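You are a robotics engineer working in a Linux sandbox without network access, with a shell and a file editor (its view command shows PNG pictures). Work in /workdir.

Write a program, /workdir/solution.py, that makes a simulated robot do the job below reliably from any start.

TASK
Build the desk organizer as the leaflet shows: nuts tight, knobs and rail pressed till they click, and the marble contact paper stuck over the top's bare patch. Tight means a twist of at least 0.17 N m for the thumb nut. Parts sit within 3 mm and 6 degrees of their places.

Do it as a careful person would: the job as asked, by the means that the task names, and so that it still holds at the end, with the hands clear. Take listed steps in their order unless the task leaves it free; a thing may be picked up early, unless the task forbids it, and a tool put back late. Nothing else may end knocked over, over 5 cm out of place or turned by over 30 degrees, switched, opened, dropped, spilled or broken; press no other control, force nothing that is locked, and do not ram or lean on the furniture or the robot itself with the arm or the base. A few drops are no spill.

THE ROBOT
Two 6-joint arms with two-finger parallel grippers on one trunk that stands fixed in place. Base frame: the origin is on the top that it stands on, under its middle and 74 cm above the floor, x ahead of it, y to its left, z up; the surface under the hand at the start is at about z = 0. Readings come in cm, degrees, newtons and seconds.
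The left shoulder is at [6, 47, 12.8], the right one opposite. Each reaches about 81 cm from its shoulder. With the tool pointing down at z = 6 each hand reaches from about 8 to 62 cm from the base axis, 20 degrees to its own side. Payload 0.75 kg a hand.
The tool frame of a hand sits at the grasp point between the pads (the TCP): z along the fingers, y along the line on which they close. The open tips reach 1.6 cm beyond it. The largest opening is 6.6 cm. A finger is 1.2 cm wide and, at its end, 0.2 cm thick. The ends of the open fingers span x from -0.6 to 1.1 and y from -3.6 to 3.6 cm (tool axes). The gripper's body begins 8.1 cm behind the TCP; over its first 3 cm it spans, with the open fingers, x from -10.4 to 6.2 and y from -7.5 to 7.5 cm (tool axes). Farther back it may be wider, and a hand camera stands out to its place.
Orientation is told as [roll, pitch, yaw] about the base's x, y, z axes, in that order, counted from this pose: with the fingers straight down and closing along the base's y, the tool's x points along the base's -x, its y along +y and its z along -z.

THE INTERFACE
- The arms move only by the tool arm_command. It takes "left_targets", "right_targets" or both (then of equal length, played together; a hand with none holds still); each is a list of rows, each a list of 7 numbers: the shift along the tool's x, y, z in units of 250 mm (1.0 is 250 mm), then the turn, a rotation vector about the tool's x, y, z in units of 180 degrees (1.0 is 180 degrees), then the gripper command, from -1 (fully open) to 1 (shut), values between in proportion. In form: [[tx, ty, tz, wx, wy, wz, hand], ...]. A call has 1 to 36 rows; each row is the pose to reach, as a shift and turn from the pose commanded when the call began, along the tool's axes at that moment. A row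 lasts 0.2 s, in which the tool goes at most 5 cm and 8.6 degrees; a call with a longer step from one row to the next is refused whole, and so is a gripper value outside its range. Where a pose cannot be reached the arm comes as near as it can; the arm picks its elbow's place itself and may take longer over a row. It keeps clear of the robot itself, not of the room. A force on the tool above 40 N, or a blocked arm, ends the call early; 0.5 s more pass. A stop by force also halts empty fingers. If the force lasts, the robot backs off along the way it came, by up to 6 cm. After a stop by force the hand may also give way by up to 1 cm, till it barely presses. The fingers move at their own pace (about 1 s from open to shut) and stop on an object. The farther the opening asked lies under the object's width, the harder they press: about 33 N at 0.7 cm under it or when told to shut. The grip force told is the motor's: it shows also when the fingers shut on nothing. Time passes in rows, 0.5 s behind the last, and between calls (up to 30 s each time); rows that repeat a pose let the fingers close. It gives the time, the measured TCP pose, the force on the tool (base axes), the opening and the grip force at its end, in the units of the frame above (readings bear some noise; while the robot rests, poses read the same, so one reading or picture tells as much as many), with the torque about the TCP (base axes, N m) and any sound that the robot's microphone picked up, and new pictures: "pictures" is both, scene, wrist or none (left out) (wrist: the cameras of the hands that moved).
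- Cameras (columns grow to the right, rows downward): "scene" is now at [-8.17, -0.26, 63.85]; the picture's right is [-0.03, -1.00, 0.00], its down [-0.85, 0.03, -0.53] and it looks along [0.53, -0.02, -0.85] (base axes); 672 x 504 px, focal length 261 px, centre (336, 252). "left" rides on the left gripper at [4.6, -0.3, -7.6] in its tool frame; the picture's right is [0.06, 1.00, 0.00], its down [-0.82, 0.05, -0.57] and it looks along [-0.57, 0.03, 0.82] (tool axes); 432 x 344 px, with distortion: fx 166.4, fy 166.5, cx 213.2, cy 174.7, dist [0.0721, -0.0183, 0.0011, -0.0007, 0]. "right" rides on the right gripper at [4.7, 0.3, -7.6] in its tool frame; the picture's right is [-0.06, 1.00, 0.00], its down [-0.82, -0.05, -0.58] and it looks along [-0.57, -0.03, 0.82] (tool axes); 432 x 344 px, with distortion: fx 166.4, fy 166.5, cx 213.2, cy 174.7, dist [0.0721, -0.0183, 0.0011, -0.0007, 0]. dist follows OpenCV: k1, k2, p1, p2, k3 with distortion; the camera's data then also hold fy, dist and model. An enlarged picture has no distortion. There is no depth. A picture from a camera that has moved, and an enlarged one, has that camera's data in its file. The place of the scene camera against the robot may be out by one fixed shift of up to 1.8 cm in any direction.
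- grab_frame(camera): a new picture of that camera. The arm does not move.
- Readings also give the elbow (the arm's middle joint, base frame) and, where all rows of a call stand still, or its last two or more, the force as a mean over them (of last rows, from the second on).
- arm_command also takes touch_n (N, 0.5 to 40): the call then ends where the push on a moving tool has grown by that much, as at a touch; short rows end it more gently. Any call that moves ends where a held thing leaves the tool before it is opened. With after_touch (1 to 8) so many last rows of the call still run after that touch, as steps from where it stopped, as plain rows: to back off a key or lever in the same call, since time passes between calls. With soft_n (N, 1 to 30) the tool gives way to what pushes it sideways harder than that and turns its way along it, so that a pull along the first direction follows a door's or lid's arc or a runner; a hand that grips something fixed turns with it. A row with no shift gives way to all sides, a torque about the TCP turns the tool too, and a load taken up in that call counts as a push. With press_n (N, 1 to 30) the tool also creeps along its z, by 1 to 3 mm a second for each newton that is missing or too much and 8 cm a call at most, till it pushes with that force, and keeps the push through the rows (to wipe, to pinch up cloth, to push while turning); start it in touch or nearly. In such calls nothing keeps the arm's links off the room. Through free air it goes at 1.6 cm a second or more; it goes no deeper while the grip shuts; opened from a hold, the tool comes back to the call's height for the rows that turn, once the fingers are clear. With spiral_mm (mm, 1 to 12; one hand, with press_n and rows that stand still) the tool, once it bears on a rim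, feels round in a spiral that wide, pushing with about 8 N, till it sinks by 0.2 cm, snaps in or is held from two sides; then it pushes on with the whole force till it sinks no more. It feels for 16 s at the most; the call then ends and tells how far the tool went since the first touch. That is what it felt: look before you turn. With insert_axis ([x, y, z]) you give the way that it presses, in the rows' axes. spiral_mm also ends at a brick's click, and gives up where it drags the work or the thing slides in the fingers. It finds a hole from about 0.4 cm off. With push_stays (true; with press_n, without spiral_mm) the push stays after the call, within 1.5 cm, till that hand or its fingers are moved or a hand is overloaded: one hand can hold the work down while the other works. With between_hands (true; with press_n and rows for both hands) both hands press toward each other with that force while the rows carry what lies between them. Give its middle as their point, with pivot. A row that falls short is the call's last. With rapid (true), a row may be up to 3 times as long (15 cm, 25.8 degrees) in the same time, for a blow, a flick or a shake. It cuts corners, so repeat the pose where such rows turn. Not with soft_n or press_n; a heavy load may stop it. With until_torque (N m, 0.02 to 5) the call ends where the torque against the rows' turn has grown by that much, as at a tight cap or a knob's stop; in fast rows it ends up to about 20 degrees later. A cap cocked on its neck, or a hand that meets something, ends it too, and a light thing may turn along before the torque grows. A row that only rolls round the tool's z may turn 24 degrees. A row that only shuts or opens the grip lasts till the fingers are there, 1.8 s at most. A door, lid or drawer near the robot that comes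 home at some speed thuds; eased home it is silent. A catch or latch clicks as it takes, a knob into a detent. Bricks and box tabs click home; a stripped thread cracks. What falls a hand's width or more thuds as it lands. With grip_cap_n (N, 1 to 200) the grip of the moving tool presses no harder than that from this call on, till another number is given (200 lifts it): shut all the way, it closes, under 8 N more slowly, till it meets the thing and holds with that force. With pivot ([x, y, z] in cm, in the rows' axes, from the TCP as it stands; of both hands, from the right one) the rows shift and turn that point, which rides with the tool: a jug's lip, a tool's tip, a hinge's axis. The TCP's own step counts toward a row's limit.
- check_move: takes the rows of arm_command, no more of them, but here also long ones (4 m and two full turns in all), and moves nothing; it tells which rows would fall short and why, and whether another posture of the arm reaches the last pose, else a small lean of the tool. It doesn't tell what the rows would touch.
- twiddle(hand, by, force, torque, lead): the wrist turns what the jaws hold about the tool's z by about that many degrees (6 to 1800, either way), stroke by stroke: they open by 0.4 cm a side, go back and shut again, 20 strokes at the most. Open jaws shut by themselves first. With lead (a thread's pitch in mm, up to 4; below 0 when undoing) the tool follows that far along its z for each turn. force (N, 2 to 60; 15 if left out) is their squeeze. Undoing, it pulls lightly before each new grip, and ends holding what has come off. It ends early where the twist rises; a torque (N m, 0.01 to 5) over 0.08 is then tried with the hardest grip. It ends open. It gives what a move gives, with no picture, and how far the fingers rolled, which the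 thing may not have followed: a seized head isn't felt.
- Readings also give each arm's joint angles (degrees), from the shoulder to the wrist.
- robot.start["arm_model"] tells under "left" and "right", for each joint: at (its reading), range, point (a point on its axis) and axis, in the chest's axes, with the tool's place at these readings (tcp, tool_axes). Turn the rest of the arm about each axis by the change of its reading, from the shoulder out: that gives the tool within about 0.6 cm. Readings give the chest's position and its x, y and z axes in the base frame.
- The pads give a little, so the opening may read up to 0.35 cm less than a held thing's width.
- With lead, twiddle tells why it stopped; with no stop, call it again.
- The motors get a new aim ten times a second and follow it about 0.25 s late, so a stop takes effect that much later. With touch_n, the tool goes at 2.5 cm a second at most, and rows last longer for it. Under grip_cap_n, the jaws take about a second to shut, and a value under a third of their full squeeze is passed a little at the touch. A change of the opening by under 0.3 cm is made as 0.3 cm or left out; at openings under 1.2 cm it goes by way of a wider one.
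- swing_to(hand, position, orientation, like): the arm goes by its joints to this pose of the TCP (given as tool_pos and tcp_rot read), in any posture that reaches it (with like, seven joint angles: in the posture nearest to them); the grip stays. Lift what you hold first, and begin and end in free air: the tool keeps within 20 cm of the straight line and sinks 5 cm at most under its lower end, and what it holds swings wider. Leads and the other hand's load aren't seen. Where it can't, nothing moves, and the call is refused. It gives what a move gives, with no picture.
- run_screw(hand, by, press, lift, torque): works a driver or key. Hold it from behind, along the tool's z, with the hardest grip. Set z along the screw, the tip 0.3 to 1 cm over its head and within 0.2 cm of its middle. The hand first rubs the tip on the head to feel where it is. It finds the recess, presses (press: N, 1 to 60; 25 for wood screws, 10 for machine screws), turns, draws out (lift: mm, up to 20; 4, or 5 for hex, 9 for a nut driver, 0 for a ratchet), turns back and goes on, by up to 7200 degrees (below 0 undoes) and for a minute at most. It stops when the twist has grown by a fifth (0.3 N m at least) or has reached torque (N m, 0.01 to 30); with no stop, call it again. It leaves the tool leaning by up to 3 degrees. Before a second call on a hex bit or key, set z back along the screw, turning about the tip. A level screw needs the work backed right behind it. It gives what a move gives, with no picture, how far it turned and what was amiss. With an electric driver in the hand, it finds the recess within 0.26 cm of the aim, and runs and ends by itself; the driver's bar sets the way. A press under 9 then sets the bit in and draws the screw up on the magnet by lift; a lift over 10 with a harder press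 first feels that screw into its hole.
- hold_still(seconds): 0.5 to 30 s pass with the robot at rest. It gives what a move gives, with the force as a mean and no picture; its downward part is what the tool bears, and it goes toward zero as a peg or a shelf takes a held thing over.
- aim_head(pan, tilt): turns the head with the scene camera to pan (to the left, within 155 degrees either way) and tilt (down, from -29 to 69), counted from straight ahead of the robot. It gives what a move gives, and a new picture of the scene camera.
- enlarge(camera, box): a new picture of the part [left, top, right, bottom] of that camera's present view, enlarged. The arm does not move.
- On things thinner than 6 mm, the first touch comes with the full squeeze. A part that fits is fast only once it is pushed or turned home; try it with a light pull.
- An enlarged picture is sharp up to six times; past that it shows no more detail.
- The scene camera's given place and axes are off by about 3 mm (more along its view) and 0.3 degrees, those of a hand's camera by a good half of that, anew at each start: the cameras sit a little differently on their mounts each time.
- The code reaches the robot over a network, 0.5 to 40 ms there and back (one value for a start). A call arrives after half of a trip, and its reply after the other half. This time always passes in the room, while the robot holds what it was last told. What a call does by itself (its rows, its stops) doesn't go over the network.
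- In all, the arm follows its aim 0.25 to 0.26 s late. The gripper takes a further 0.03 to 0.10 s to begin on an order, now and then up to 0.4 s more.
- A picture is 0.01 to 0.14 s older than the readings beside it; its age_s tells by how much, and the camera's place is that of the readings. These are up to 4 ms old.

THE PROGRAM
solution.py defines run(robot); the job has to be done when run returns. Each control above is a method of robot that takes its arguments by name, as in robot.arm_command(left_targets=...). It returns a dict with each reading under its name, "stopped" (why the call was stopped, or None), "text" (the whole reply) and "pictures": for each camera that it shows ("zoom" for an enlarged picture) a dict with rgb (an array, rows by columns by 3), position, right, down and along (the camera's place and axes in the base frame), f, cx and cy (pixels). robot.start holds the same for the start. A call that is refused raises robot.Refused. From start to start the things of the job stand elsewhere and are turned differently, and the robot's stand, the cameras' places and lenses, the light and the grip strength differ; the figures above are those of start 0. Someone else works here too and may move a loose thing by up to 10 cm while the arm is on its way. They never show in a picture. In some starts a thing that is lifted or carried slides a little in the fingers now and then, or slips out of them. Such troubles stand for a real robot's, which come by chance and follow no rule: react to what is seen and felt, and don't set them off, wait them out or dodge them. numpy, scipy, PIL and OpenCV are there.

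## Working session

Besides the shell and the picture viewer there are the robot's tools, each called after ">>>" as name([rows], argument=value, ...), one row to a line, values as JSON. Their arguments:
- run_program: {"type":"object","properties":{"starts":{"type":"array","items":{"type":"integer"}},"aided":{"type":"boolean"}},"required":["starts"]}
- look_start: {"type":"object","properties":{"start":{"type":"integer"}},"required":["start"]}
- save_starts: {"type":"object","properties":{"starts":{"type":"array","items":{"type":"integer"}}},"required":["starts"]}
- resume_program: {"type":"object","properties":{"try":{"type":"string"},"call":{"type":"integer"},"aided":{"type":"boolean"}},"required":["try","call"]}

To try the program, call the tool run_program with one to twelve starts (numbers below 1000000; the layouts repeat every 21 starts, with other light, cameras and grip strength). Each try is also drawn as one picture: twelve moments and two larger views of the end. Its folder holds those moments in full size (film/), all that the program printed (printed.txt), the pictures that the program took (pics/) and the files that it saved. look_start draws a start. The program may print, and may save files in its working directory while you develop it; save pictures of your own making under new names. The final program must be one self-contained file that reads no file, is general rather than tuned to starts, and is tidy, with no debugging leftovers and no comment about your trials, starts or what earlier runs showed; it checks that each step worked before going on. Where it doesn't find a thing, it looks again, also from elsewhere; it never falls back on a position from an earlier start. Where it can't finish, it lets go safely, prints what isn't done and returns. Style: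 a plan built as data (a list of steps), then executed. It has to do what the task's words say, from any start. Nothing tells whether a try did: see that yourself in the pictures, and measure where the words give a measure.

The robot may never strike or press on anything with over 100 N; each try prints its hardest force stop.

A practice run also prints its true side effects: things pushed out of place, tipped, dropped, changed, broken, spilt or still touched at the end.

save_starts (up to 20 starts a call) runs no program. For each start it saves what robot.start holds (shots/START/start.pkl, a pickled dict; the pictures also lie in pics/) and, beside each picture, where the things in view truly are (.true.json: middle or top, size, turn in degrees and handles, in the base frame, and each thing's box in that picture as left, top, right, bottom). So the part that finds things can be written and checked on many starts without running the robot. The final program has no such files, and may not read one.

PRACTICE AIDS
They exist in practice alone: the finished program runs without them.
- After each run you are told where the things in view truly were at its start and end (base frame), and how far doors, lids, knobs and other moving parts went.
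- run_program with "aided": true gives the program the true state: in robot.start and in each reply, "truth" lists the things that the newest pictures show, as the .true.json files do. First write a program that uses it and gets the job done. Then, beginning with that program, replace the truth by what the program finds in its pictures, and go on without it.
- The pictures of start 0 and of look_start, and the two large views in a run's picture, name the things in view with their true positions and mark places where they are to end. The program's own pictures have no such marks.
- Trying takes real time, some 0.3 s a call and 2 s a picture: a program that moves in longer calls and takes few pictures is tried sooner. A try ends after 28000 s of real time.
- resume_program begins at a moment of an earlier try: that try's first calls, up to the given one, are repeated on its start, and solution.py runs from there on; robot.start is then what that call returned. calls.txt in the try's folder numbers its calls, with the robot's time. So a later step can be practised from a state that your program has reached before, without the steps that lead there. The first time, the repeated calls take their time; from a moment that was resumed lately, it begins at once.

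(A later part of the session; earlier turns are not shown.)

```bash
cd /workdir; cat src/c_parts.py src/d_arm.py
```

```text
from b_vision import *


# ----------------------------------------------------------------------------
# The kit: colours, shapes, and where the leaflet puts each part.
# The base's x runs towards the cups, its y towards the back.
# ----------------------------------------------------------------------------

def ramp(value, low, high):
    return np.clip((value - low) / (high - low), 0, 1)


def green(log):
    return ramp(log[..., 1] - log[..., 0], 0.05, 0.13) * ramp(log[..., 1] - log[..., 2], -0.07, 0.0)


def pink(log):
    return ramp(log[..., 0] - 2 * log[..., 1] + log[..., 2], 0.08, 0.16) * ramp(log[..., 0] - log[..., 1], 0.08, 0.16)


def yellow(log):
    return ramp(2 * log[..., 1] - log[..., 0] - log[..., 2], 0.1, 0.25) * ramp(log[..., 0] - log[..., 1], -0.04, 0.06)


def brass(log):
    return np.maximum(yellow(log), 0.8 * ramp(log[..., 1], np.log(215), np.log(240)))


COLOURS = {"upright": green, "drawer": pink, "nut": brass, "knob": brass, "rail": brass}

ROUND = ("nut", "knob", "tall cup", "short cup")
SMALL = (*ROUND, "rail", "drawer")
PANELS = ("upright", "back", "top")
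DECK = 1.6
SLOT_DEPTH = 0.6
MIDDLE = -3.4
STUD_X = 10.2
STUD_TOP = 8.4
ROOF = DECK - SLOT_DEPTH + 5.6 + 0.8
RAIL_Y = 4.6
PATCH_Y = -1.0
PEG = 0.7
TOP_SEAT = shift(MIDDLE, 0, ROOF - 0.4)
PAPER_EDGE = np.array([0, 3.7, 0])


def make_base():
    shape = Shape(0.5).box(np.array([0, 0, DECK - 0.6]), [31, 12, 1.2])
    for k in (-1, 0, 1):
        shape.rectangle(shift(MIDDLE + 8 * k, -0.4, DECK), 0.88, 9.48)
    shape.rectangle(shift(MIDDLE, 4.9, DECK), 16.88, 0.47)
    for k in (-1, 1):
        shape.circle(shift(12.5, 2.9 * k, DECK), 2.25)
        x = MIDDLE + STUD_X * k
        for low, high in itertools.pairwise([DECK + 0.3, *np.linspace(ROOF, STUD_TOP - 0.2, 5)]):
            shape.rod([x, 0, low], [x, 0, high], 0.26)
        shape.solid([x, 0, STUD_TOP / 2], [0.35, 0.35, STUD_TOP])
    return shape


def make_top():
    shape = Shape(0.5).box(np.zeros(3), [22.8, 11.6, 0.8]).rectangle(shift(0, PATCH_Y, 0.4), 15.0, 6.8)
    for k in (-1, 1):
        shape.circle(shift(STUD_X * k, 0, 0.4), 0.38).circle(shift(7 * k, RAIL_Y, 0.4), 0.34)
    return shape


def make_drawer():
    """x across, y towards the open side, z out of the front."""
    shape = Shape(0.35).box(np.array([0, 0, 4.4]), [7, 4.7, 0.9]).box(np.array([0, -0.2, -0.45]), [7, 4.3, 8.8])
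    return shape.circle(shift(z=4.85), 0.34).rectangle(frame([0, 1.95, -0.25], EY, EZ), 6.2, 8.4)


def lathe(shape, profile, x=0.0):
    """Adds round pieces (bottom, top, radius) on an upright axis."""
    for low, high, radius in profile:
        shape.rod([x, 0, low], [x, 0, high], radius)
        shape.circle(shift(x, 0, high), radius, rim=True).circle(shift(x, 0, low) @ TOOL_DOWN, radius, rim=True)
        for yaw in (0, 45, 90, 135):
            shape.boxes.append((flat_pose(x, 0, yaw, (low + high) / 2),
                                np.array([0.92 * radius, 0.38 * radius, (high - low) / 2])))
    return shape


def make_cup(height):
    return lathe(Shape(0.3), [(0, height, 2.2)]).circle(shift(z=height), 1.9)


def make_rail():
    shape = Shape(0.2).rod([-6.2, 0, 3.8], [6.2, 0, 3.8], 0.3).solid([0, 0, 3.8], [14, 0.42, 0.42])
    for x in (-7, 7):
        shape.rod([x, 0, 0.9], [x, 0, 3.1], 0.3).solid([x, 0, 2.3], [0.42, 0.42, 3])
        lathe(shape, [(0.05, PEG, 0.29), (PEG, 0.9, 0.55)], x)
    return shape


def make_fingers():
    shape = Shape(0.12)
    for s in (-1, 1):
        low, high = (-0.1, 3.307 * s, 1.6), (0.815, 3.307 * s, 1.6)
        shape.line(low, high, -s * EY, EZ).line(low, (-1.3, 3.63 * s, -1.5), -s * EY, np.array([-0.9, 0, 0.4]))
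        shape.line((0.815, 3.507 * s, 1.6), (1.206, 4.6 * s, -0.5), EX, np.array([0, 0.8 * s, 0.6]))
    return shape


SHAPES = {
    "base": make_base(),
    "upright": Shape(0.3).box(np.zeros(3), [9.4, 0.8, 5.6]),
    "back": Shape(0.3).box(np.zeros(3), [16.8, 0.4, 5.6]),
    "top": make_top(),
    "nut": lathe(Shape(0.15), [(0, 1.1, 0.79), (1.12, 2.06, 1.23)]),
    "paper": Shape(0.4).rectangle(np.eye(4), 15.6, 7.4).rectangle(TOOL_DOWN, 15.6, 7.4).solid([0, 0, 0], [15.6, 7.4, 0.05]),
    "rail": make_rail(),
    "drawer": make_drawer(),
    "knob": lathe(Shape(0.12), [(0.05, PEG, 0.29), (PEG, 0.9, 0.65), (1.72, 2.54, 0.88)]).rod([0, 0, 1.1], [0, 0, 1.7], 0.4),
    "tall cup": make_cup(9.0),
    "short cup": make_cup(4.5),
    "rack": Shape(0.6).box(np.array([0, -6.8, 1.15]), [22.8, 17.2, 2.3]),
    "stand": Shape(0.5).box(np.array([0, 0, 3.0]), [16.8, 5.6, 6.0]),
    "block": Shape(0.5).box(np.array([0, 0, 0.9]), [17.0, 7.0, 1.8]),
}
FINGERS = make_fingers()
BULK = {kind: np.concatenate([apply(box, grid_points(-half, half, 2.0)) for box, half in shape.boxes[::2 if kind in ROUND else 1]])
        for kind, shape in SHAPES.items()}
# How a part may be put down on the desk.
STANCES = {"drawer": [shift(z=4.85), shift(z=2.35) @ turn(EX, 90)], "rail": [np.eye(4), shift(0, 2, 0.62) @ turn(EX, 95)]}


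@dataclass(eq=False)
class Part:
    """A thing on the desk. It lies at pose, or sits at seat on the base, or is held at grasp in a hand."""
    kind: str
    pose: np.ndarray
    seat: np.ndarray = None
    grasp: np.ndarray = None

    @property
    def shape(self):
        return SHAPES[self.kind]

    def bulk(self, place):
        """Points all over the part."""
        return apply(place, BULK[self.kind])

    def corners(self, place=None):
        return apply(self.pose if place is None else place, self.shape.rows[::3, 0])
from c_parts import *


# ----------------------------------------------------------------------------
# One arm: its calibration, its bulk, and moves that make up for sag and friction.
# ----------------------------------------------------------------------------

OPEN = 6.6
PAD = np.array([0.3, 0.0, 0.8])
TIP = np.array([0.35, 0.0, 1.6])
CORNERS = np.array(list(itertools.product((-1, 1), repeat=3)), float)
# A finger in sections: z, x from, x to, and its inner and outer face counted from the pad.
FINGER = np.array([[1.6, -0.2, 0.85, 0.0, 0.25], [0.6, -0.6, 1.1, 0.0, 0.6], [-1.5, -1.3, 1.5, 0.2, 1.5],
                   [-4.5, -2.6, 2.5, 0.4, 2.6], [-6.5, -3.4, 2.9, 0.4, 2.9], [-8.1, -2.6, 2.4, 0.4, 2.9]])
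# The rest of the hand, as boxes from corner to corner: slide, camera, camera mount and wrist.
HAND_BOXES = np.array([[[-2.8, -7.5, -11.3], [3.0, 7.5, -8.1]], [[3.0, -1.4, -9.8], [6.2, 1.4, -7.2]],
                       [[-10.4, -2.6, -15.5], [-2.8, 2.6, -10.0]], [[-3.0, -2.8, -23.0], [2.8, 2.8, -11.3]]])


class Trouble(Exception):
    """A step did not go as meant."""


def finger_points(opening, side, levels=FINGER[:, 0]):
    low, high, inner, outer = (np.interp(-levels, -FINGER[:, 0], FINGER[:, k]) for k in range(1, 5))
    return np.concatenate([np.column_stack([x, side * (opening / 2 + y), levels])
                           for x in (low, (low + high) / 2, high) for y in (inner, outer)])


HAND_POINTS = np.concatenate([grid_points(low, high, 1.9) for low, high in HAND_BOXES])


@functools.lru_cache(maxsize=None)
def hand_points(opening):
    """Points all over the hand, and the room that each of them needs."""
    levels = np.array([1.6, 1.1, 0.6, 0.0, -0.7, -1.5, -2.4, -3.4, -4.5, -5.5, -6.5])
    fingers = np.concatenate([finger_points(opening, side, levels) for side in (-1, 1)])
    return np.concatenate([fingers, HAND_POINTS]), np.append(0.025 * (1.6 - fingers[:, 2]), [0.8] * len(HAND_POINTS))


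def beam(a, b, half_width):
    """The box around a link from a to b."""
    return frame((a + b) / 2, b - a, cross(EZ, b - a) + 1e-6), np.array([half_width, half_width, norm(b - a) / 2])


def tolerance(axis, across, along, angle):
    """Weights for errors in a pose: one for so many cm across or along an axis, or for so many degrees."""
    weights = np.diag([1 / across] * 3 + [1 / angle] * 3)
    weights[:3, :3] += np.outer(axis, axis) * (1 / along - 1 / across)
    return weights


class Arm:
    # Unknowns of the calibration: joint offsets, shift and tilt of the arm's foot, pose of its camera.
    SPREAD = np.array([1.2, 0.6, 0.5, 3.5, 2.5, 2.5, 0.25, 0.25, 0.25, 0.1, 0.1, 0.17, 0.17, 0.25, 0.17, 0.17, 0.17])
    # Degrees by which each joint trails its command: through friction, and per newton metre of weight.
    BAND = np.array([0.2, 0.55, 0.3, 0.08, 0.06, 0.27])
    GIVE = np.array([0.35, 0.16, 0.16, 0.7, 0.45, 1.0])
    REST = np.array([-20.0, -25.0, 92.0, 0.0, 110.0, 0.0])

    def __init__(self, robot, name):
        self.robot, self.name = robot, name
        start = robot.start
        self.kin = Kinematics(start["arm_model"][name], np.array(start["chest position"]))
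        self.errors = np.zeros(len(self.SPREAD))
        self.held = self.hold = self.exit = self.partner = None
        self.heard = ""
        self.read(start)
        self.mount = inv(self.kin.forward(self.q)) @ camera_pose(start["pictures"][name])
        self.opening = OPEN
        self.forget_aim()

    # -- where it is --

    def read(self, reply):
        axes = Rotation.from_euler("xyz", reply[self.name + "_tcp_rot"], degrees=True).as_matrix()
        self.q = np.array(reply[self.name + "_joint angles"], float)[Kinematics.JOINTS]
        finer = self.kin.nearest(pose(reply[self.name + "_tool_pos"], axes) @ TOOL_DOWN, self.q)
        if finer is not None and np.abs(finer - self.q).max() < 3:
            self.q = finer
        self.width = reply[self.name + "_grip_width"]
        self.heard += " ".join(line for line in reply["text"].splitlines() if line.startswith("heard"))
        self.tool = self.tool_at(self.q)
        if self.held:
            self.held.pose = self.tool @ self.held.grasp

    def foot(self, errors):
        return twist(np.append(errors[6:11], 0))

    def tool_at(self, q, errors=None):
        errors = self.errors if errors is None else errors
        return self.foot(errors) @ self.kin.forward(q + errors[:6])

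    def camera_in_hand(self, errors=None):
        return self.mount @ twist((self.errors if errors is None else errors)[11:])

    def postures(self, T, margin=5.0):
        found = [q - self.errors[:6] for q in self.kin.postures(inv(self.foot(self.errors)) @ T, margin)]
        return [q for q in found if q[2] > 22 and self.kin.slack(q) > margin / 2]

    def solve(self, T, near, within=100):
        """The joint angles for a pose close to the posture near, or None."""
        found = [q for q in self.postures(T, 1.0) if np.abs(q - near).max() < within]
        return min(found, key=lambda q: norm(q - near), default=None)

    def follow(self, poses, q):
        """Joint angles along straight lines through the poses, or None where they cannot be reached."""
        path, last = [], self.tool_at(q)
        for T in poses:
            distance, angle = gap(last, T)
            count = int(max(distance / 2.5, angle / 8)) + 1
            for k in range(count):
                q = self.solve(blend(last, T, (k + 1) / count), q)
                if q is None:
                    return None
                path.append(q)
            last = T
        return path

    def links(self, q):
        _, points, _ = self.kin.chain(q + self.errors[:6])
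        return [beam(points[1], points[2], 4.5), beam(points[2], points[3], 3.6)]

    def boxes(self):
        """The boxes that the arm fills now."""
        reach = self.width / 2 + 2.5
        corners = [*HAND_BOXES, [[-2.6, -reach, -8.1], [2.5, reach, -1.5]],
                   [[-1, 1.3 - reach, -1.5], [1.3, reach - 1.3, 1.6]]]
        return [(self.tool @ pose(np.mean(c, axis=0)), np.ptp(c, axis=0) / 2) for c in corners] + self.links(self.q)

    # -- moving --

    def sag(self, q):
        tool, points, axes = self.kin.chain(q)
        centres = np.array([(points[1] + 2 * points[2]) / 3, 0.4 * points[2] + 0.6 * points[3],
                            points[3] + 9 * tool[:3, 2]])
        weights = np.array([7.8, 7.2, 7.4]) * (np.arange(6)[:, None] <= [1, 2, 4])
        levers = (weights[..., None] * (centres - points[:, None])).sum(axis=1) / 100
        return -self.GIVE * (axes[:, 0] * levers[:, 1] - axes[:, 1] * levers[:, 0])

    def forget_aim(self):
        """After a call that chose its own way, the last command is taken to be where the arm rests."""
        self.goal, self.side, self.bias = self.q.copy(), np.zeros(6), np.zeros(6)
        self.aim = self.kin.forward(self.q - self.sag(self.q))
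        self.aim_known = False

    def send(self, aims, **options):
        """One call with these commanded poses as its rows."""
        grip = float(np.clip(1 - 2 * self.opening / OPEN, -1, 1))
        rows = [(twist_of(inv(self.aim) @ T) / [25, 25, 25, 180, 180, 180]).tolist() + [grip] for T in aims]
        reply = self.robot.arm_command(**{self.name + "_targets": rows}, **options)
        self.aim = aims[-1]
        for arm in (self, self.partner):
            arm.read(reply)
        if reply["stopped"] or "press_n" in options:
            self.forget_aim()
        if "now the measured one" in (reply["stopped"] or ""):
            self.aim = self.kin.forward(self.q)
        return reply

    def play(self, path, speed=22.0, rest=0, exact=False, **options):
        """Runs through a list of joint angles at speed cm/s at most."""
        aims, place = [], self.kin.forward(self.goal)
        path, lengths = np.array([self.goal, *path]), [0.0]
        for before, q in zip(path, path[1:]):
            last, place = place, self.kin.forward(q)
            distance, angle = gap(last, place)
            lengths.append(lengths[-1] + max(distance / (0.2 * speed), angle / 7.5, np.abs(q - before).max() / 10, 1e-6))
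            lengths[-1] = np.ceil(lengths[-1]) if exact else lengths[-1]
        for length in np.linspace(0, lengths[-1], int(np.ceil(lengths[-1])) + 1)[1:]:
            q = np.array([np.interp(length, lengths, column) for column in path.T])
            self.side = np.clip(self.side + (q - self.goal) / 0.03, -1, 1)
            self.bias *= np.exp(-np.abs(q - self.goal).max() / 30)
            self.goal = q
            last, aim = aims[-1] if aims else self.aim, self.kin.forward(q - self.sag(q) + self.BAND * self.side + self.bias)
            distance, angle = gap(last, aim)
            count = int(max(distance / 4.9, angle / 8.5)) + 1
            aims += [blend(last, aim, (k + 1) / count) for k in range(count)]
        aims += aims[-1:] * rest
        for first in range(0, len(aims), 36):
            reply = self.send(aims[first:first + 36], **options)
            if reply["stopped"] and not options:
                raise Trouble(f"the {self.name} arm was stopped: {reply['stopped']}")
            if reply["stopped"]:
                break
        return reply

    def swing(self, q):
        aim = self.kin.forward(q - self.sag(q))
        angles = Rotation.from_matrix((aim @ TOOL_DOWN)[:3, :3]).as_euler("xyz", degrees=True)
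        self.read(self.robot.swing_to(hand=self.name, position=aim[:3, 3].tolist(), orientation=angles.tolist(),
                                      like=np.insert(q, 2, 0).tolist()))
        self.forget_aim()
        self.goal, self.aim, self.aim_known = q.copy(), aim, True

    def move(self, *poses, speed=10.0, **options):
        """Goes in straight lines through the poses."""
        path = self.follow(poses, self.goal)
        if path is None:
            raise Trouble(f"the {self.name} arm does not reach that far")
        return self.play(path, speed, exact=True, **options)

    def levers(self, point):
        """Shift of a point of the tool, and turn of the tool, for a degree at each joint."""
        jacobian = self.kin.jacobian(self.q + self.errors[:6])
        jacobian[:3] += np.radians(np.cross(jacobian[3:].T, self.tool[:3, :3] @ point)).T
        return jacobian

    def surest_step(self, change, point, weights):
        """The joint step for a small change of pose that leaves the least to the joints' friction."""
        choices, levers, wanted = [], weights @ self.levers(point), weights @ change
        for moved in itertools.product((0, 1), (0, 1), (0, 1), (1,), (1,), (0, 1)):
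            effect = levers * moved
            step = np.linalg.solve(effect.T @ effect + 0.3 * np.eye(6), effect.T @ wanted)
            doubt = (0.03 + 0.3 * self.BAND * (step * self.side < 0)) * norm(effect, axis=0)
            choices.append((norm(wanted - effect @ step) ** 2 + doubt @ doubt, step))
        return min(choices, key=lambda choice: choice[0])[1]

    def settle(self, T, point, weights, tries=4):
        """Nudges the arm till a point of the tool is where the pose T puts it."""
        for _ in range(tries):
            miss = np.concatenate([apply(T, point) - apply(self.tool, point), rotvec_of(T @ inv(self.tool))])
            self.bias = np.clip(self.bias + self.goal - self.q, -1.5, 1.5)
            self.goal = self.q.copy()
            if np.abs(weights @ miss).max() < 1:
                return
            self.play([self.q + self.surest_step(miss, point, weights)], rest=1)

    def nudge(self, point, changes, weights):
        """Shifts a point of the tool and turns the tool by a few small amounts, all counted from the present goal."""
        steps = [self.surest_step(np.resize(np.append(change, [0] * 3), 6), point, weights) for change in changes]
        self.play([self.goal + step for step in steps], speed=2, exact=True)

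    def back_off(self, distance):
        """Draws the hand back along its fingers, as straight as the arm can."""
        path = self.follow([self.tool @ shift(z=-distance)], self.goal)
        change = np.append(-distance * self.tool[:3, 2], np.zeros(3))
        self.play(path or [self.q + self.surest_step(change, TIP, tolerance(EZ, 0.2, 0.2, 3))], 6)

    def push(self, point, force, rows=4):
        """Winds up the joints so that a point of the tool pushes with this force; the next move ends it."""
        wind = self.GIVE * (force @ self.levers(point)[:3]) / np.radians(100)
        aim = self.kin.forward(self.q - self.sag(self.q) + self.bias + wind + self.BAND * np.clip(10 * wind, -1, 1))
        self.goal = self.q.copy()
        return self.send([blend(self.aim, aim, (k + 1) / rows) for k in range(rows)])

    def roll(self, angle, step=22.0, **options):
        """Turns the hand about its own axis."""
        count = int(abs(angle) / step) + 1
        self.goal[5] += self.kin.sense * angle
        self.side[5] = np.sign(self.kin.sense * angle)
        return self.send([self.aim @ turn(EZ, angle * (k + 1) / count) for k in range(count)], **options)

    def grip(self, opening, **options):
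        self.opening = opening
        self.send([self.aim] * 2, **options)
        return self.width
```

```bash
cd /workdir; cat src/e_shop.py
```

```text
from d_arm import *


# ----------------------------------------------------------------------------
# The desk as the program knows it: cameras, calibration, parts, and free ways between them.
# ----------------------------------------------------------------------------

FOUND = 0.62
SPOTS = np.array(list(itertools.product(np.arange(8, 48, 1.5), np.arange(-42, 36, 1.5), [0.0])))
DESK_TOP = (shift(z=-50.35), [200, 200, 50])


def distances(points, places, halves, radii=0.0):
    """For each box, how far the nearest of the points is outside it."""
    places, halves = np.asarray(places), np.asarray(halves)
    over = np.abs(places[:, :3, :3].transpose(0, 2, 1) @ (points.T - places[:, :3, 3:])) - halves[..., None]
    return (norm(np.maximum(over, 0), axis=1) + np.minimum(over.max(axis=1), 0) - radii).min(axis=1)


def on_desk(x):
    return np.array([x[0], x[1], 0, 0, 0, x[2]])


def nudged(T, six):
    """A pose shifted and turned about its own origin, in the desk's axes."""
    return pose(T[:3, 3] + six[:3], rotation(six[3:]) @ T[:3, :3])


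class Desk:
    SCENE_SPREAD = np.array([1.1, 1.1, 1.1, 0.3, 0.3, 0.3])

    def __init__(self, robot):
        self.robot = robot
        self.left, self.right = self.arms = Arm(robot, "left"), Arm(robot, "right")
        self.left.partner, self.right.partner = self.right, self.left
        self.parts = []
        self.fixtures = [(pose(arm.kin.shoulder * [1, 1, 0]), half) for arm in self.arms for half in ([11, 11, 2], [7.5, 7.5, 16])]
        self.fixtures += [(np.eye(4), [6, 6, 4.5]), (np.eye(4), [3.8, 3.8, 11]), beam(8 * EZ - EX, 64 * EZ - 14 * EX, 2.3)]
        self.base = None
        self.scene = robot.start["pictures"]["scene"]
        self.scene_errors = np.zeros(6)
        self.lenses = {arm.name: robot.start["pictures"][arm.name] for arm in self.arms}
        self.greys = {"scene": [], "left": [], "right": []}

    def of_kind(self, *kinds):
        return [part for part in self.parts if part.kind in kinds]

    def loose(self, *kinds):
        return [part for part in self.of_kind(*kinds) if part.seat is None]

    def seated(self, kind, seat):
        """The part of this kind that sits nearest to a seat."""
        return min((part for part in self.of_kind(kind) if part.seat is not None), key=lambda part: gap(part.seat, seat)[0])

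    def set_base(self, place):
        self.base.pose = place
        for part in self.parts:
            if part.seat is not None:
                part.pose = place @ part.seat

    # -- pictures --

    def scene_pose(self, errors=None):
        return nudged(camera_pose(self.scene), self.scene_errors if errors is None else errors)

    def look(self, points, arm=None, border=1.0):
        """An enlarged picture of these points, from a hand's camera or else from the scene camera."""
        name, lens = (arm.name, self.lenses[arm.name]) if arm else ("scene", self.scene)
        camera = arm.tool @ arm.camera_in_hand() if arm else self.scene_pose()
        size = np.array(lens["rgb"].shape[1::-1], float)
        seen = apply(inv(camera), points)
        depth = np.maximum(seen[:, 2:], 2.0)
        low, high = (np.clip([lens["cx"], lens["cy"]] + lens["f"] * (seen[:, :2] + edge) / depth, 0, size)
                     for edge in (-border, border))
        low, high = low.min(axis=0), high.max(axis=0)
        half = size / 2 * max(((high - low) / size).max(), 1 / 7)
        middle = np.clip((low + high) / 2, half, size - half)
        box = np.concatenate([middle - half, middle + half]).round().astype(int).tolist()
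        view = View(self.robot.enlarge(camera=name, box=box)["pictures"]["zoom"], camera)
        self.mask_arms(view, arm)
        self.balance(view, self.greys[name])
        return view

    def balance(self, view, greys):
        """Takes the colour of the bare desk, in the first pictures of a camera, for white."""
        if len(greys) < 7:
            spots = SPOTS[~behind_boxes(SPOTS, view.pose[:3, 3], self.blocks(margin=1))]
            pixels = view.project(spots)[view.holds(view.project(spots), 3)]
            if len(pixels) > 40:
                grey = np.median(sample(view.rgb, pixels), axis=0) + 1
                greys.append(grey / grey[1])
        view.white = np.float32(np.median(greys or [np.ones(3)], axis=0))

    def mask_arms(self, view, owner):
        view.masked = np.zeros(view.rgb.shape[:2], np.uint8)
        for arm in self.arms:
            levels = FINGER[:4 if arm is owner else None, 0]
            pieces = [apply(arm.tool, finger_points(arm.width, side, levels)) for side in (-1, 1)]
            if arm is not owner:
                boxes = arm.boxes()
                pieces += [apply(place, CORNERS * half) for place, half in boxes[:4] + boxes[6:]]
            for piece in pieces:
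                seen = apply(inv(view.pose), piece)
                if seen[:, 2].min() > 1:
                    cv2.fillConvexPoly(view.masked, cv2.convexHull(view.pixels(seen).astype(np.int32)), 1)
        view.masked = cv2.dilate(view.masked, np.ones((7, 7), np.uint8))

    def blocks(self, *but, margin=0.1):
        return [box for part in self.parts if part not in but for box in part.shape.blocks(part.pose, margin)]

    def freedom(self, part, doubt, first, rides):
        """A part's pose as a function of the fitted numbers, their spread, and the spans over which to try them."""
        own, holder, before, base = slice(first, first + 6), self.holder(part), part.pose, self.base.pose
        swing = min(np.degrees(1.3 * doubt / np.ptp(part.shape.rows[:, 0], axis=0).max()), 25)
        if holder:
            pad, swing = holder.tool @ pose(PAD), max(swing, 7 * doubt)
            rest = inv(pad) @ before
            return (lambda x: pad @ twist(x[own]) @ rest, [doubt / 2, 0.05, doubt / 2, 0.7, swing, 0.7],
                    {first: doubt, first + 2: doubt, first + 4: swing})
        loose = [doubt / 2, *[min(5 * doubt, 3)] * 2] if part.seat is not None else [0.05, 1, 1] if part.kind in PANELS else [0.02] * 3
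        return (lambda x: nudged(base, rides * x[:6]) @ inv(base) @ nudged(before, x[own]),
                [doubt, doubt, *loose, 0.01 if part.kind in ROUND else swing],
                {first: doubt, first + 1: doubt} | ({} if part.kind in ROUND else {first + 5: swing}))

    def measure(self, views, doubts):
        """Corrects the poses of parts (part: by how many cm it may be out). Tells whether all of them were found."""
        RECORD(self, views, doubts)
        roofs = [top for top in self.of_kind("top") if top.seat is not None and self.base in doubts and top not in doubts]
        doubts = dict.fromkeys([self.base] * (self.base in doubts) + roofs, 0.06) | doubts
        places, spans, groups, spread = {}, {}, {}, []
        for k, (part, doubt) in enumerate(doubts.items()):
            rides = part.seat is not None and self.base in doubts
            places[part], own_spread, spans[part] = self.freedom(part, doubt, 6 * k, rides)
            spread += own_spread
            groups[part] = [Sighting(view, part.shape, places[part], lambda x, n=n, view=view: view.pose @ twist(x[n:n + 6]),
                                     self.blocks(part), COLOURS.get(part.kind),
                                     [*range(6 * rides), *range(6 * k, 6 * k + 6), *range(n, n + 6)])
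                            for n, view in zip(itertools.count(6 * len(doubts), 6), views)]
        for view in views:
            spread += [0.01] * 3 + [0.03] * 3 if view is views[0] else [0.07] * 3 + [0.15] * 3
        sightings, x = sum(groups.values(), []), np.zeros(len(spread))
        for roof in roofs:
            groups[roof] = groups[self.base] = groups[roof] + groups[self.base]
        for part, doubt in doubts.items():
            if doubt > 0.3:
                x = scan(groups[part], x, spans[part], doubt)
        x, _ = fit(sightings, spread, (0.4, 0.2, 0.1), x)
        SHOW(sightings, x)
        found = [part for part in doubts if support(groups[part]) > FOUND]
        for k, part in enumerate(doubts):
            note('  measure', part.kind, support(groups[part]), [s.count for s in groups[part]], x[6 * k:6 * k + 6])
        for part in found:
            self.put(part, places[part](x))
        return len(found) == len(doubts)

    def holder(self, part):
        return next((arm for arm in self.arms if arm.held is part), None)

    def put(self, part, place):
        """Notes that a part is at this pose."""
        part.pose = place
        if self.holder(part):
            part.grasp = inv(self.holder(part).tool) @ place
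        elif part is self.base:
            self.set_base(place)
        elif part.seat is not None:
            part.seat = inv(self.base.pose) @ place

    # -- calibration --

    def camera_for(self, numbers, arm, q):
        if arm is None:
            return self.scene_pose(numbers[34:40])
        errors = numbers[:17] if arm is self.left else numbers[17:34]
        return arm.camera_in_hand(errors) if q is None else arm.tool_at(q, errors) @ arm.camera_in_hand(errors)

    def adjust(self, records, base):
        """Fits the errors of both arms and all cameras to what the cameras saw of the base and the fingers."""
        spread = np.concatenate([Arm.SPREAD, Arm.SPREAD, self.SCENE_SPREAD, [3, 3, 3]])
        numbers = np.concatenate([self.left.errors, self.right.errors, self.scene_errors,
                                  (self.base.pose - base)[:2, 3], [wrap(yaw_of(self.base.pose) - yaw_of(base))]])

        def miss(record, numbers):
            arm, q, seen, weight = record
            place = np.eye(4) if arm and q is None else nudged(base, on_desk(numbers[40:]))
            return weight @ twist_of(inv(place @ seen) @ self.camera_for(numbers, arm, q))

        for round_ in range(3):
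            information, pull = np.diag(spread ** -2.0), -numbers / spread ** 2
            for record in records:
                now, jacobian = miss(record, numbers), np.zeros((6, len(numbers)))
                own = {self.left: range(17), self.right: range(17, 34), None: range(34, 40)}[record[0]]
                for k in [*own, 40, 41, 42]:
                    jacobian[:, k] = (miss(record, numbers + 1e-2 * np.eye(len(numbers))[k]) - now) / 1e-2
                trust = 1 / (1 + now @ now / 12) if round_ or record is not records[-1] else 1
                information += trust * jacobian.T @ jacobian
                pull -= trust * jacobian.T @ now
            numbers = numbers + np.linalg.solve(information, pull)
        self.left.errors, self.right.errors, self.scene_errors = numbers[:17], numbers[17:34], numbers[34:40]
        for arm in self.arms:
            arm.tool = arm.tool_at(arm.q)
        self.set_base(nudged(base, on_desk(numbers[40:])))
        return [float(norm(miss(record, numbers))) for record in records]

    def locate_camera(self, view, shape, place, spread, reach, blocks=()):
        """The camera's pose against a shape that it sees, a weight for errors in it, and the fit's support."""
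        sighting = Sighting(view, shape, lambda x: place, lambda x: view.pose @ twist(x), list(blocks))
        swivel = np.degrees(reach / norm((place - view.pose)[:3, 3]))
        sighting.colour = green if shape is self.base.shape else None
        x = scan([sighting], np.zeros(6), {3: swivel, 4: swivel, 5: swivel}, reach)
        sighting.colour = None
        x, information = fit([sighting], spread, np.geomspace(reach / 2, 0.05, 6), x)
        floor = np.diag(np.square([0.02, 0.02, 0.02, 0.06, 0.06, 0.1]))
        weight = np.linalg.cholesky(np.linalg.inv(np.linalg.inv(information + 1e-3 * np.eye(6)) + floor)).T
        return inv(place) @ view.pose @ twist(x), weight, sighting.support

    def viewpoints(self, arm):
        """Postures from which the hand's camera sees the base, as unlike each other as can be."""
        found = []
        for heading, tilt, spin, distance in itertools.product(range(0, 360, 45), (12, 32, 50), (0, 90, 180, 270), (13, 20)):
            T = turn(EZ, heading) @ turn(EY, tilt) @ turn(EZ, spin) @ TOOL_DOWN
            T = pose(apply(self.base.pose, [0, 0, DECK]), T) @ shift(-1, 0, -distance)
            found += [q for q in arm.postures(T, 12) if 25 < q[4] and abs(q[3]) < 60 and abs(q[5]) < 110
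                      and T[2, 3] > 11 and self.room(arm, [q]) > 3.5]
        scale = np.array([2, 1.5, 1, 1.5, 1.2, 0.5])
        chosen = [min(found, key=lambda q: norm((q - arm.q) * scale))]
        while len(chosen) < 6:
            chosen.append(max(found, key=lambda q: min(norm((q - c) * scale) for c in chosen)))
        tour = chosen[:1]
        for _ in range(5):
            tour.append(min((c for c in chosen if not any(c is t for t in tour)), key=lambda c: np.abs(c - tour[-1]).max()))
        return tour

    def calibrate(self):
        base, shape = self.base.pose, self.base.shape
        before = self.scene_pose()
        view = self.look(self.base.corners())
        records = [(None, None, *self.locate_camera(view, shape, base, [3] * 6, 2.0, self.blocks(self.base))[:2])]
        for arm in self.arms:
            for q in self.viewpoints(arm):
                self.travel(arm, q, rest=2)
                known = sum(record[0] is arm for record in records)
                if known == 0:
                    view = self.look(apply(arm.tool, FINGERS.rows[:, 0]), arm, 0.3)
                    view.pose, view.masked = arm.camera_in_hand(), None
                    records.append((arm, None, *self.locate_camera(view, FINGERS, np.eye(4), Arm.SPREAD[11:], 0.4)[:2]))
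                view = self.look(self.base.corners(), arm, 1.5)
                seen, weight, support = self.locate_camera(view, shape, self.base.pose, [1.5] * 3 + [5] * 3,
                                                           3.5 if known < 4 else 1.5, self.blocks(self.base))
                if support > 0.7:
                    records.append((arm, arm.q, seen, weight))
                    misses = self.adjust(records, base)
                    note('cal', arm.name, round(support, 2), np.round(misses, 1))
            self.travel(arm, Arm.REST)
        for part in self.parts:
            if part is not self.base:
                eye, ray = self.scene_pose()[:3, 3], (self.scene_pose() @ inv(before))[:3, :3] @ (part.pose - before)[:3, 3]
                part.pose = pose(eye + ray * (part.pose[2, 3] - eye[2]) / ray[2], part.pose)
        note('errors', self.left.errors, self.right.errors, self.scene_errors)

    def watch(self, arm, points, side, clear=3.0):
        """Brings a hand's camera to where it sees these points, if it can be from along the line side."""
        middle = points.mean(axis=0)
        distance = np.clip(2 * norm(points - middle, axis=1).max(), 23, 28)
        blocks = arm.partner.boxes() + self.blocks(arm.partner.held, margin=-0.1)
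        options = []
        for heading, rise in itertools.product(range(0, 360, 20), (25, 40, 55)):
            outward = (turn(EZ, heading) @ turn(EY, -rise))[:3, 0]
            cost = 4 * behind_boxes(points, middle + distance * outward, blocks).mean() - 3 * abs(outward @ side)
            for flip, far in itertools.product((1, -1), (1.0, 1.3)):
                camera = frame(middle + far * distance * outward, -outward, flip * np.cross(outward, EZ))
                T = camera @ turn(EY, 12) @ pose(-arm.mount[:3, 3])
                options += [(cost + far + abs(q[3]) / 90 + (q[4] < 15), q) for q in arm.postures(T, 8)]
        for _, q in sorted(options, key=lambda option: option[0])[:60]:
            if self.room(arm, [q], OPEN) > clear:
                self.travel(arm, q, OPEN, rest=1)
                return True
        return False

    # -- free ways --

    def clearances(self, arm, path, opening=None, load=None, but=(), partner=True):
        """How near the hand, its load and the forearm come to each part along a path of joint angles; None is the rest."""
        local, radii = hand_points(arm.width if opening is None else opening)
        if load is not None:
            local, radii = np.concatenate([local, load]), np.append(radii, np.zeros(len(load)))
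        radii = np.append(radii, [3.8] * 12)
        spans = [4] * 12 + [12, 8 if load is None else 4 + norm(load, axis=1).max()]
        rows = [(None, *box) for box in [DESK_TOP] + self.fixtures + (arm.partner.boxes() if partner else [])]
        rows += [(part, *box) for part in self.parts if part is not arm.held and part not in but
                 and (part.kind != "paper" or part.seat is None)
                 for box in part.shape.blocks(part.pose, 0.0)]
        owners, places, halves = (np.array(column) for column in zip(*rows))
        least = np.full(len(rows), 5.0)
        for q in path:
            tool, joints, _ = arm.kin.chain(q + arm.errors[:6])
            tool, elbow = arm.foot(arm.errors) @ tool, joints[2]
            spine = np.concatenate([np.linspace(elbow, apply(tool, [0, 0, -20]), 12), apply(tool, [[0, 0, -11], [0, 0, -3]])])
            points = np.concatenate([apply(tool, local), spine[:12]])
            near = distances(spine, places, halves, spans) < least
            least[near] = np.minimum(least[near], distances(points, places[near], halves[near], radii))
        return {owners[k]: least[k] for k in np.argsort(-least)}

    def room(self, arm, path, opening=None, load=None):
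        return min(self.clearances(arm, path, opening, load).values())

    def travel(self, arm, q, opening=None, rest=0):
        """Takes the arm to a posture by its joints, over whatever is in between."""
        arm.exit = None
        if not arm.aim_known:
            with contextlib.suppress(self.robot.Refused):
                arm.swing(arm.q)
        if opening is not None:
            arm.opening = opening
        widest = max(arm.width, arm.opening)
        load = arm.held.bulk(arm.held.grasp) if arm.held else None
        start = arm.goal
        count = int(max(np.abs(q - start).max() / 6, gap(arm.tool, arm.tool_at(q))[0] / 2.5)) + 1
        shares = np.linspace(0, 1, count + 1)[:, None]
        straight = start + shares * (q - start)
        ends = [min(self.room(arm, [end], widest, load), 3.0) - 0.3 for end in (start, q)]
        places = np.array([arm.tool_at(p)[:3, 3] for p in straight])
        wanted = np.minimum(2.7, np.minimum(ends[0] + 0.2 * norm(places - places[0], axis=1),
                                            ends[1] + 0.2 * norm(places - places[-1], axis=1)))
        raises = np.zeros(count + 1)
        for k in range(1, count):
            while self.room(arm, [straight[k] - raises[k] * np.eye(6)[1]], widest, load) < wanted[k]:
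                raises[k] += 3
                if raises[k] > 45:
                    raise Trouble(f"the {arm.name} arm finds no free way")
        steps = np.abs(np.arange(count + 1) - np.arange(count + 1)[:, None])
        raises = (raises - 2.5 * np.maximum(steps - 1, 0)).max(axis=1)
        arm.play([*(straight - raises[:, None] * np.eye(6)[1]), q], rest=rest)
        if np.abs(arm.q - q).max() > 6:
            note('posture missed', arm.q, q)
            arm.swing(q)


def SHOW(*_):
    pass


RECORD = SHOW


def note(*words):
    print(*(np.round(w, 2) if isinstance(w, (np.ndarray, float)) else w for w in words))
```

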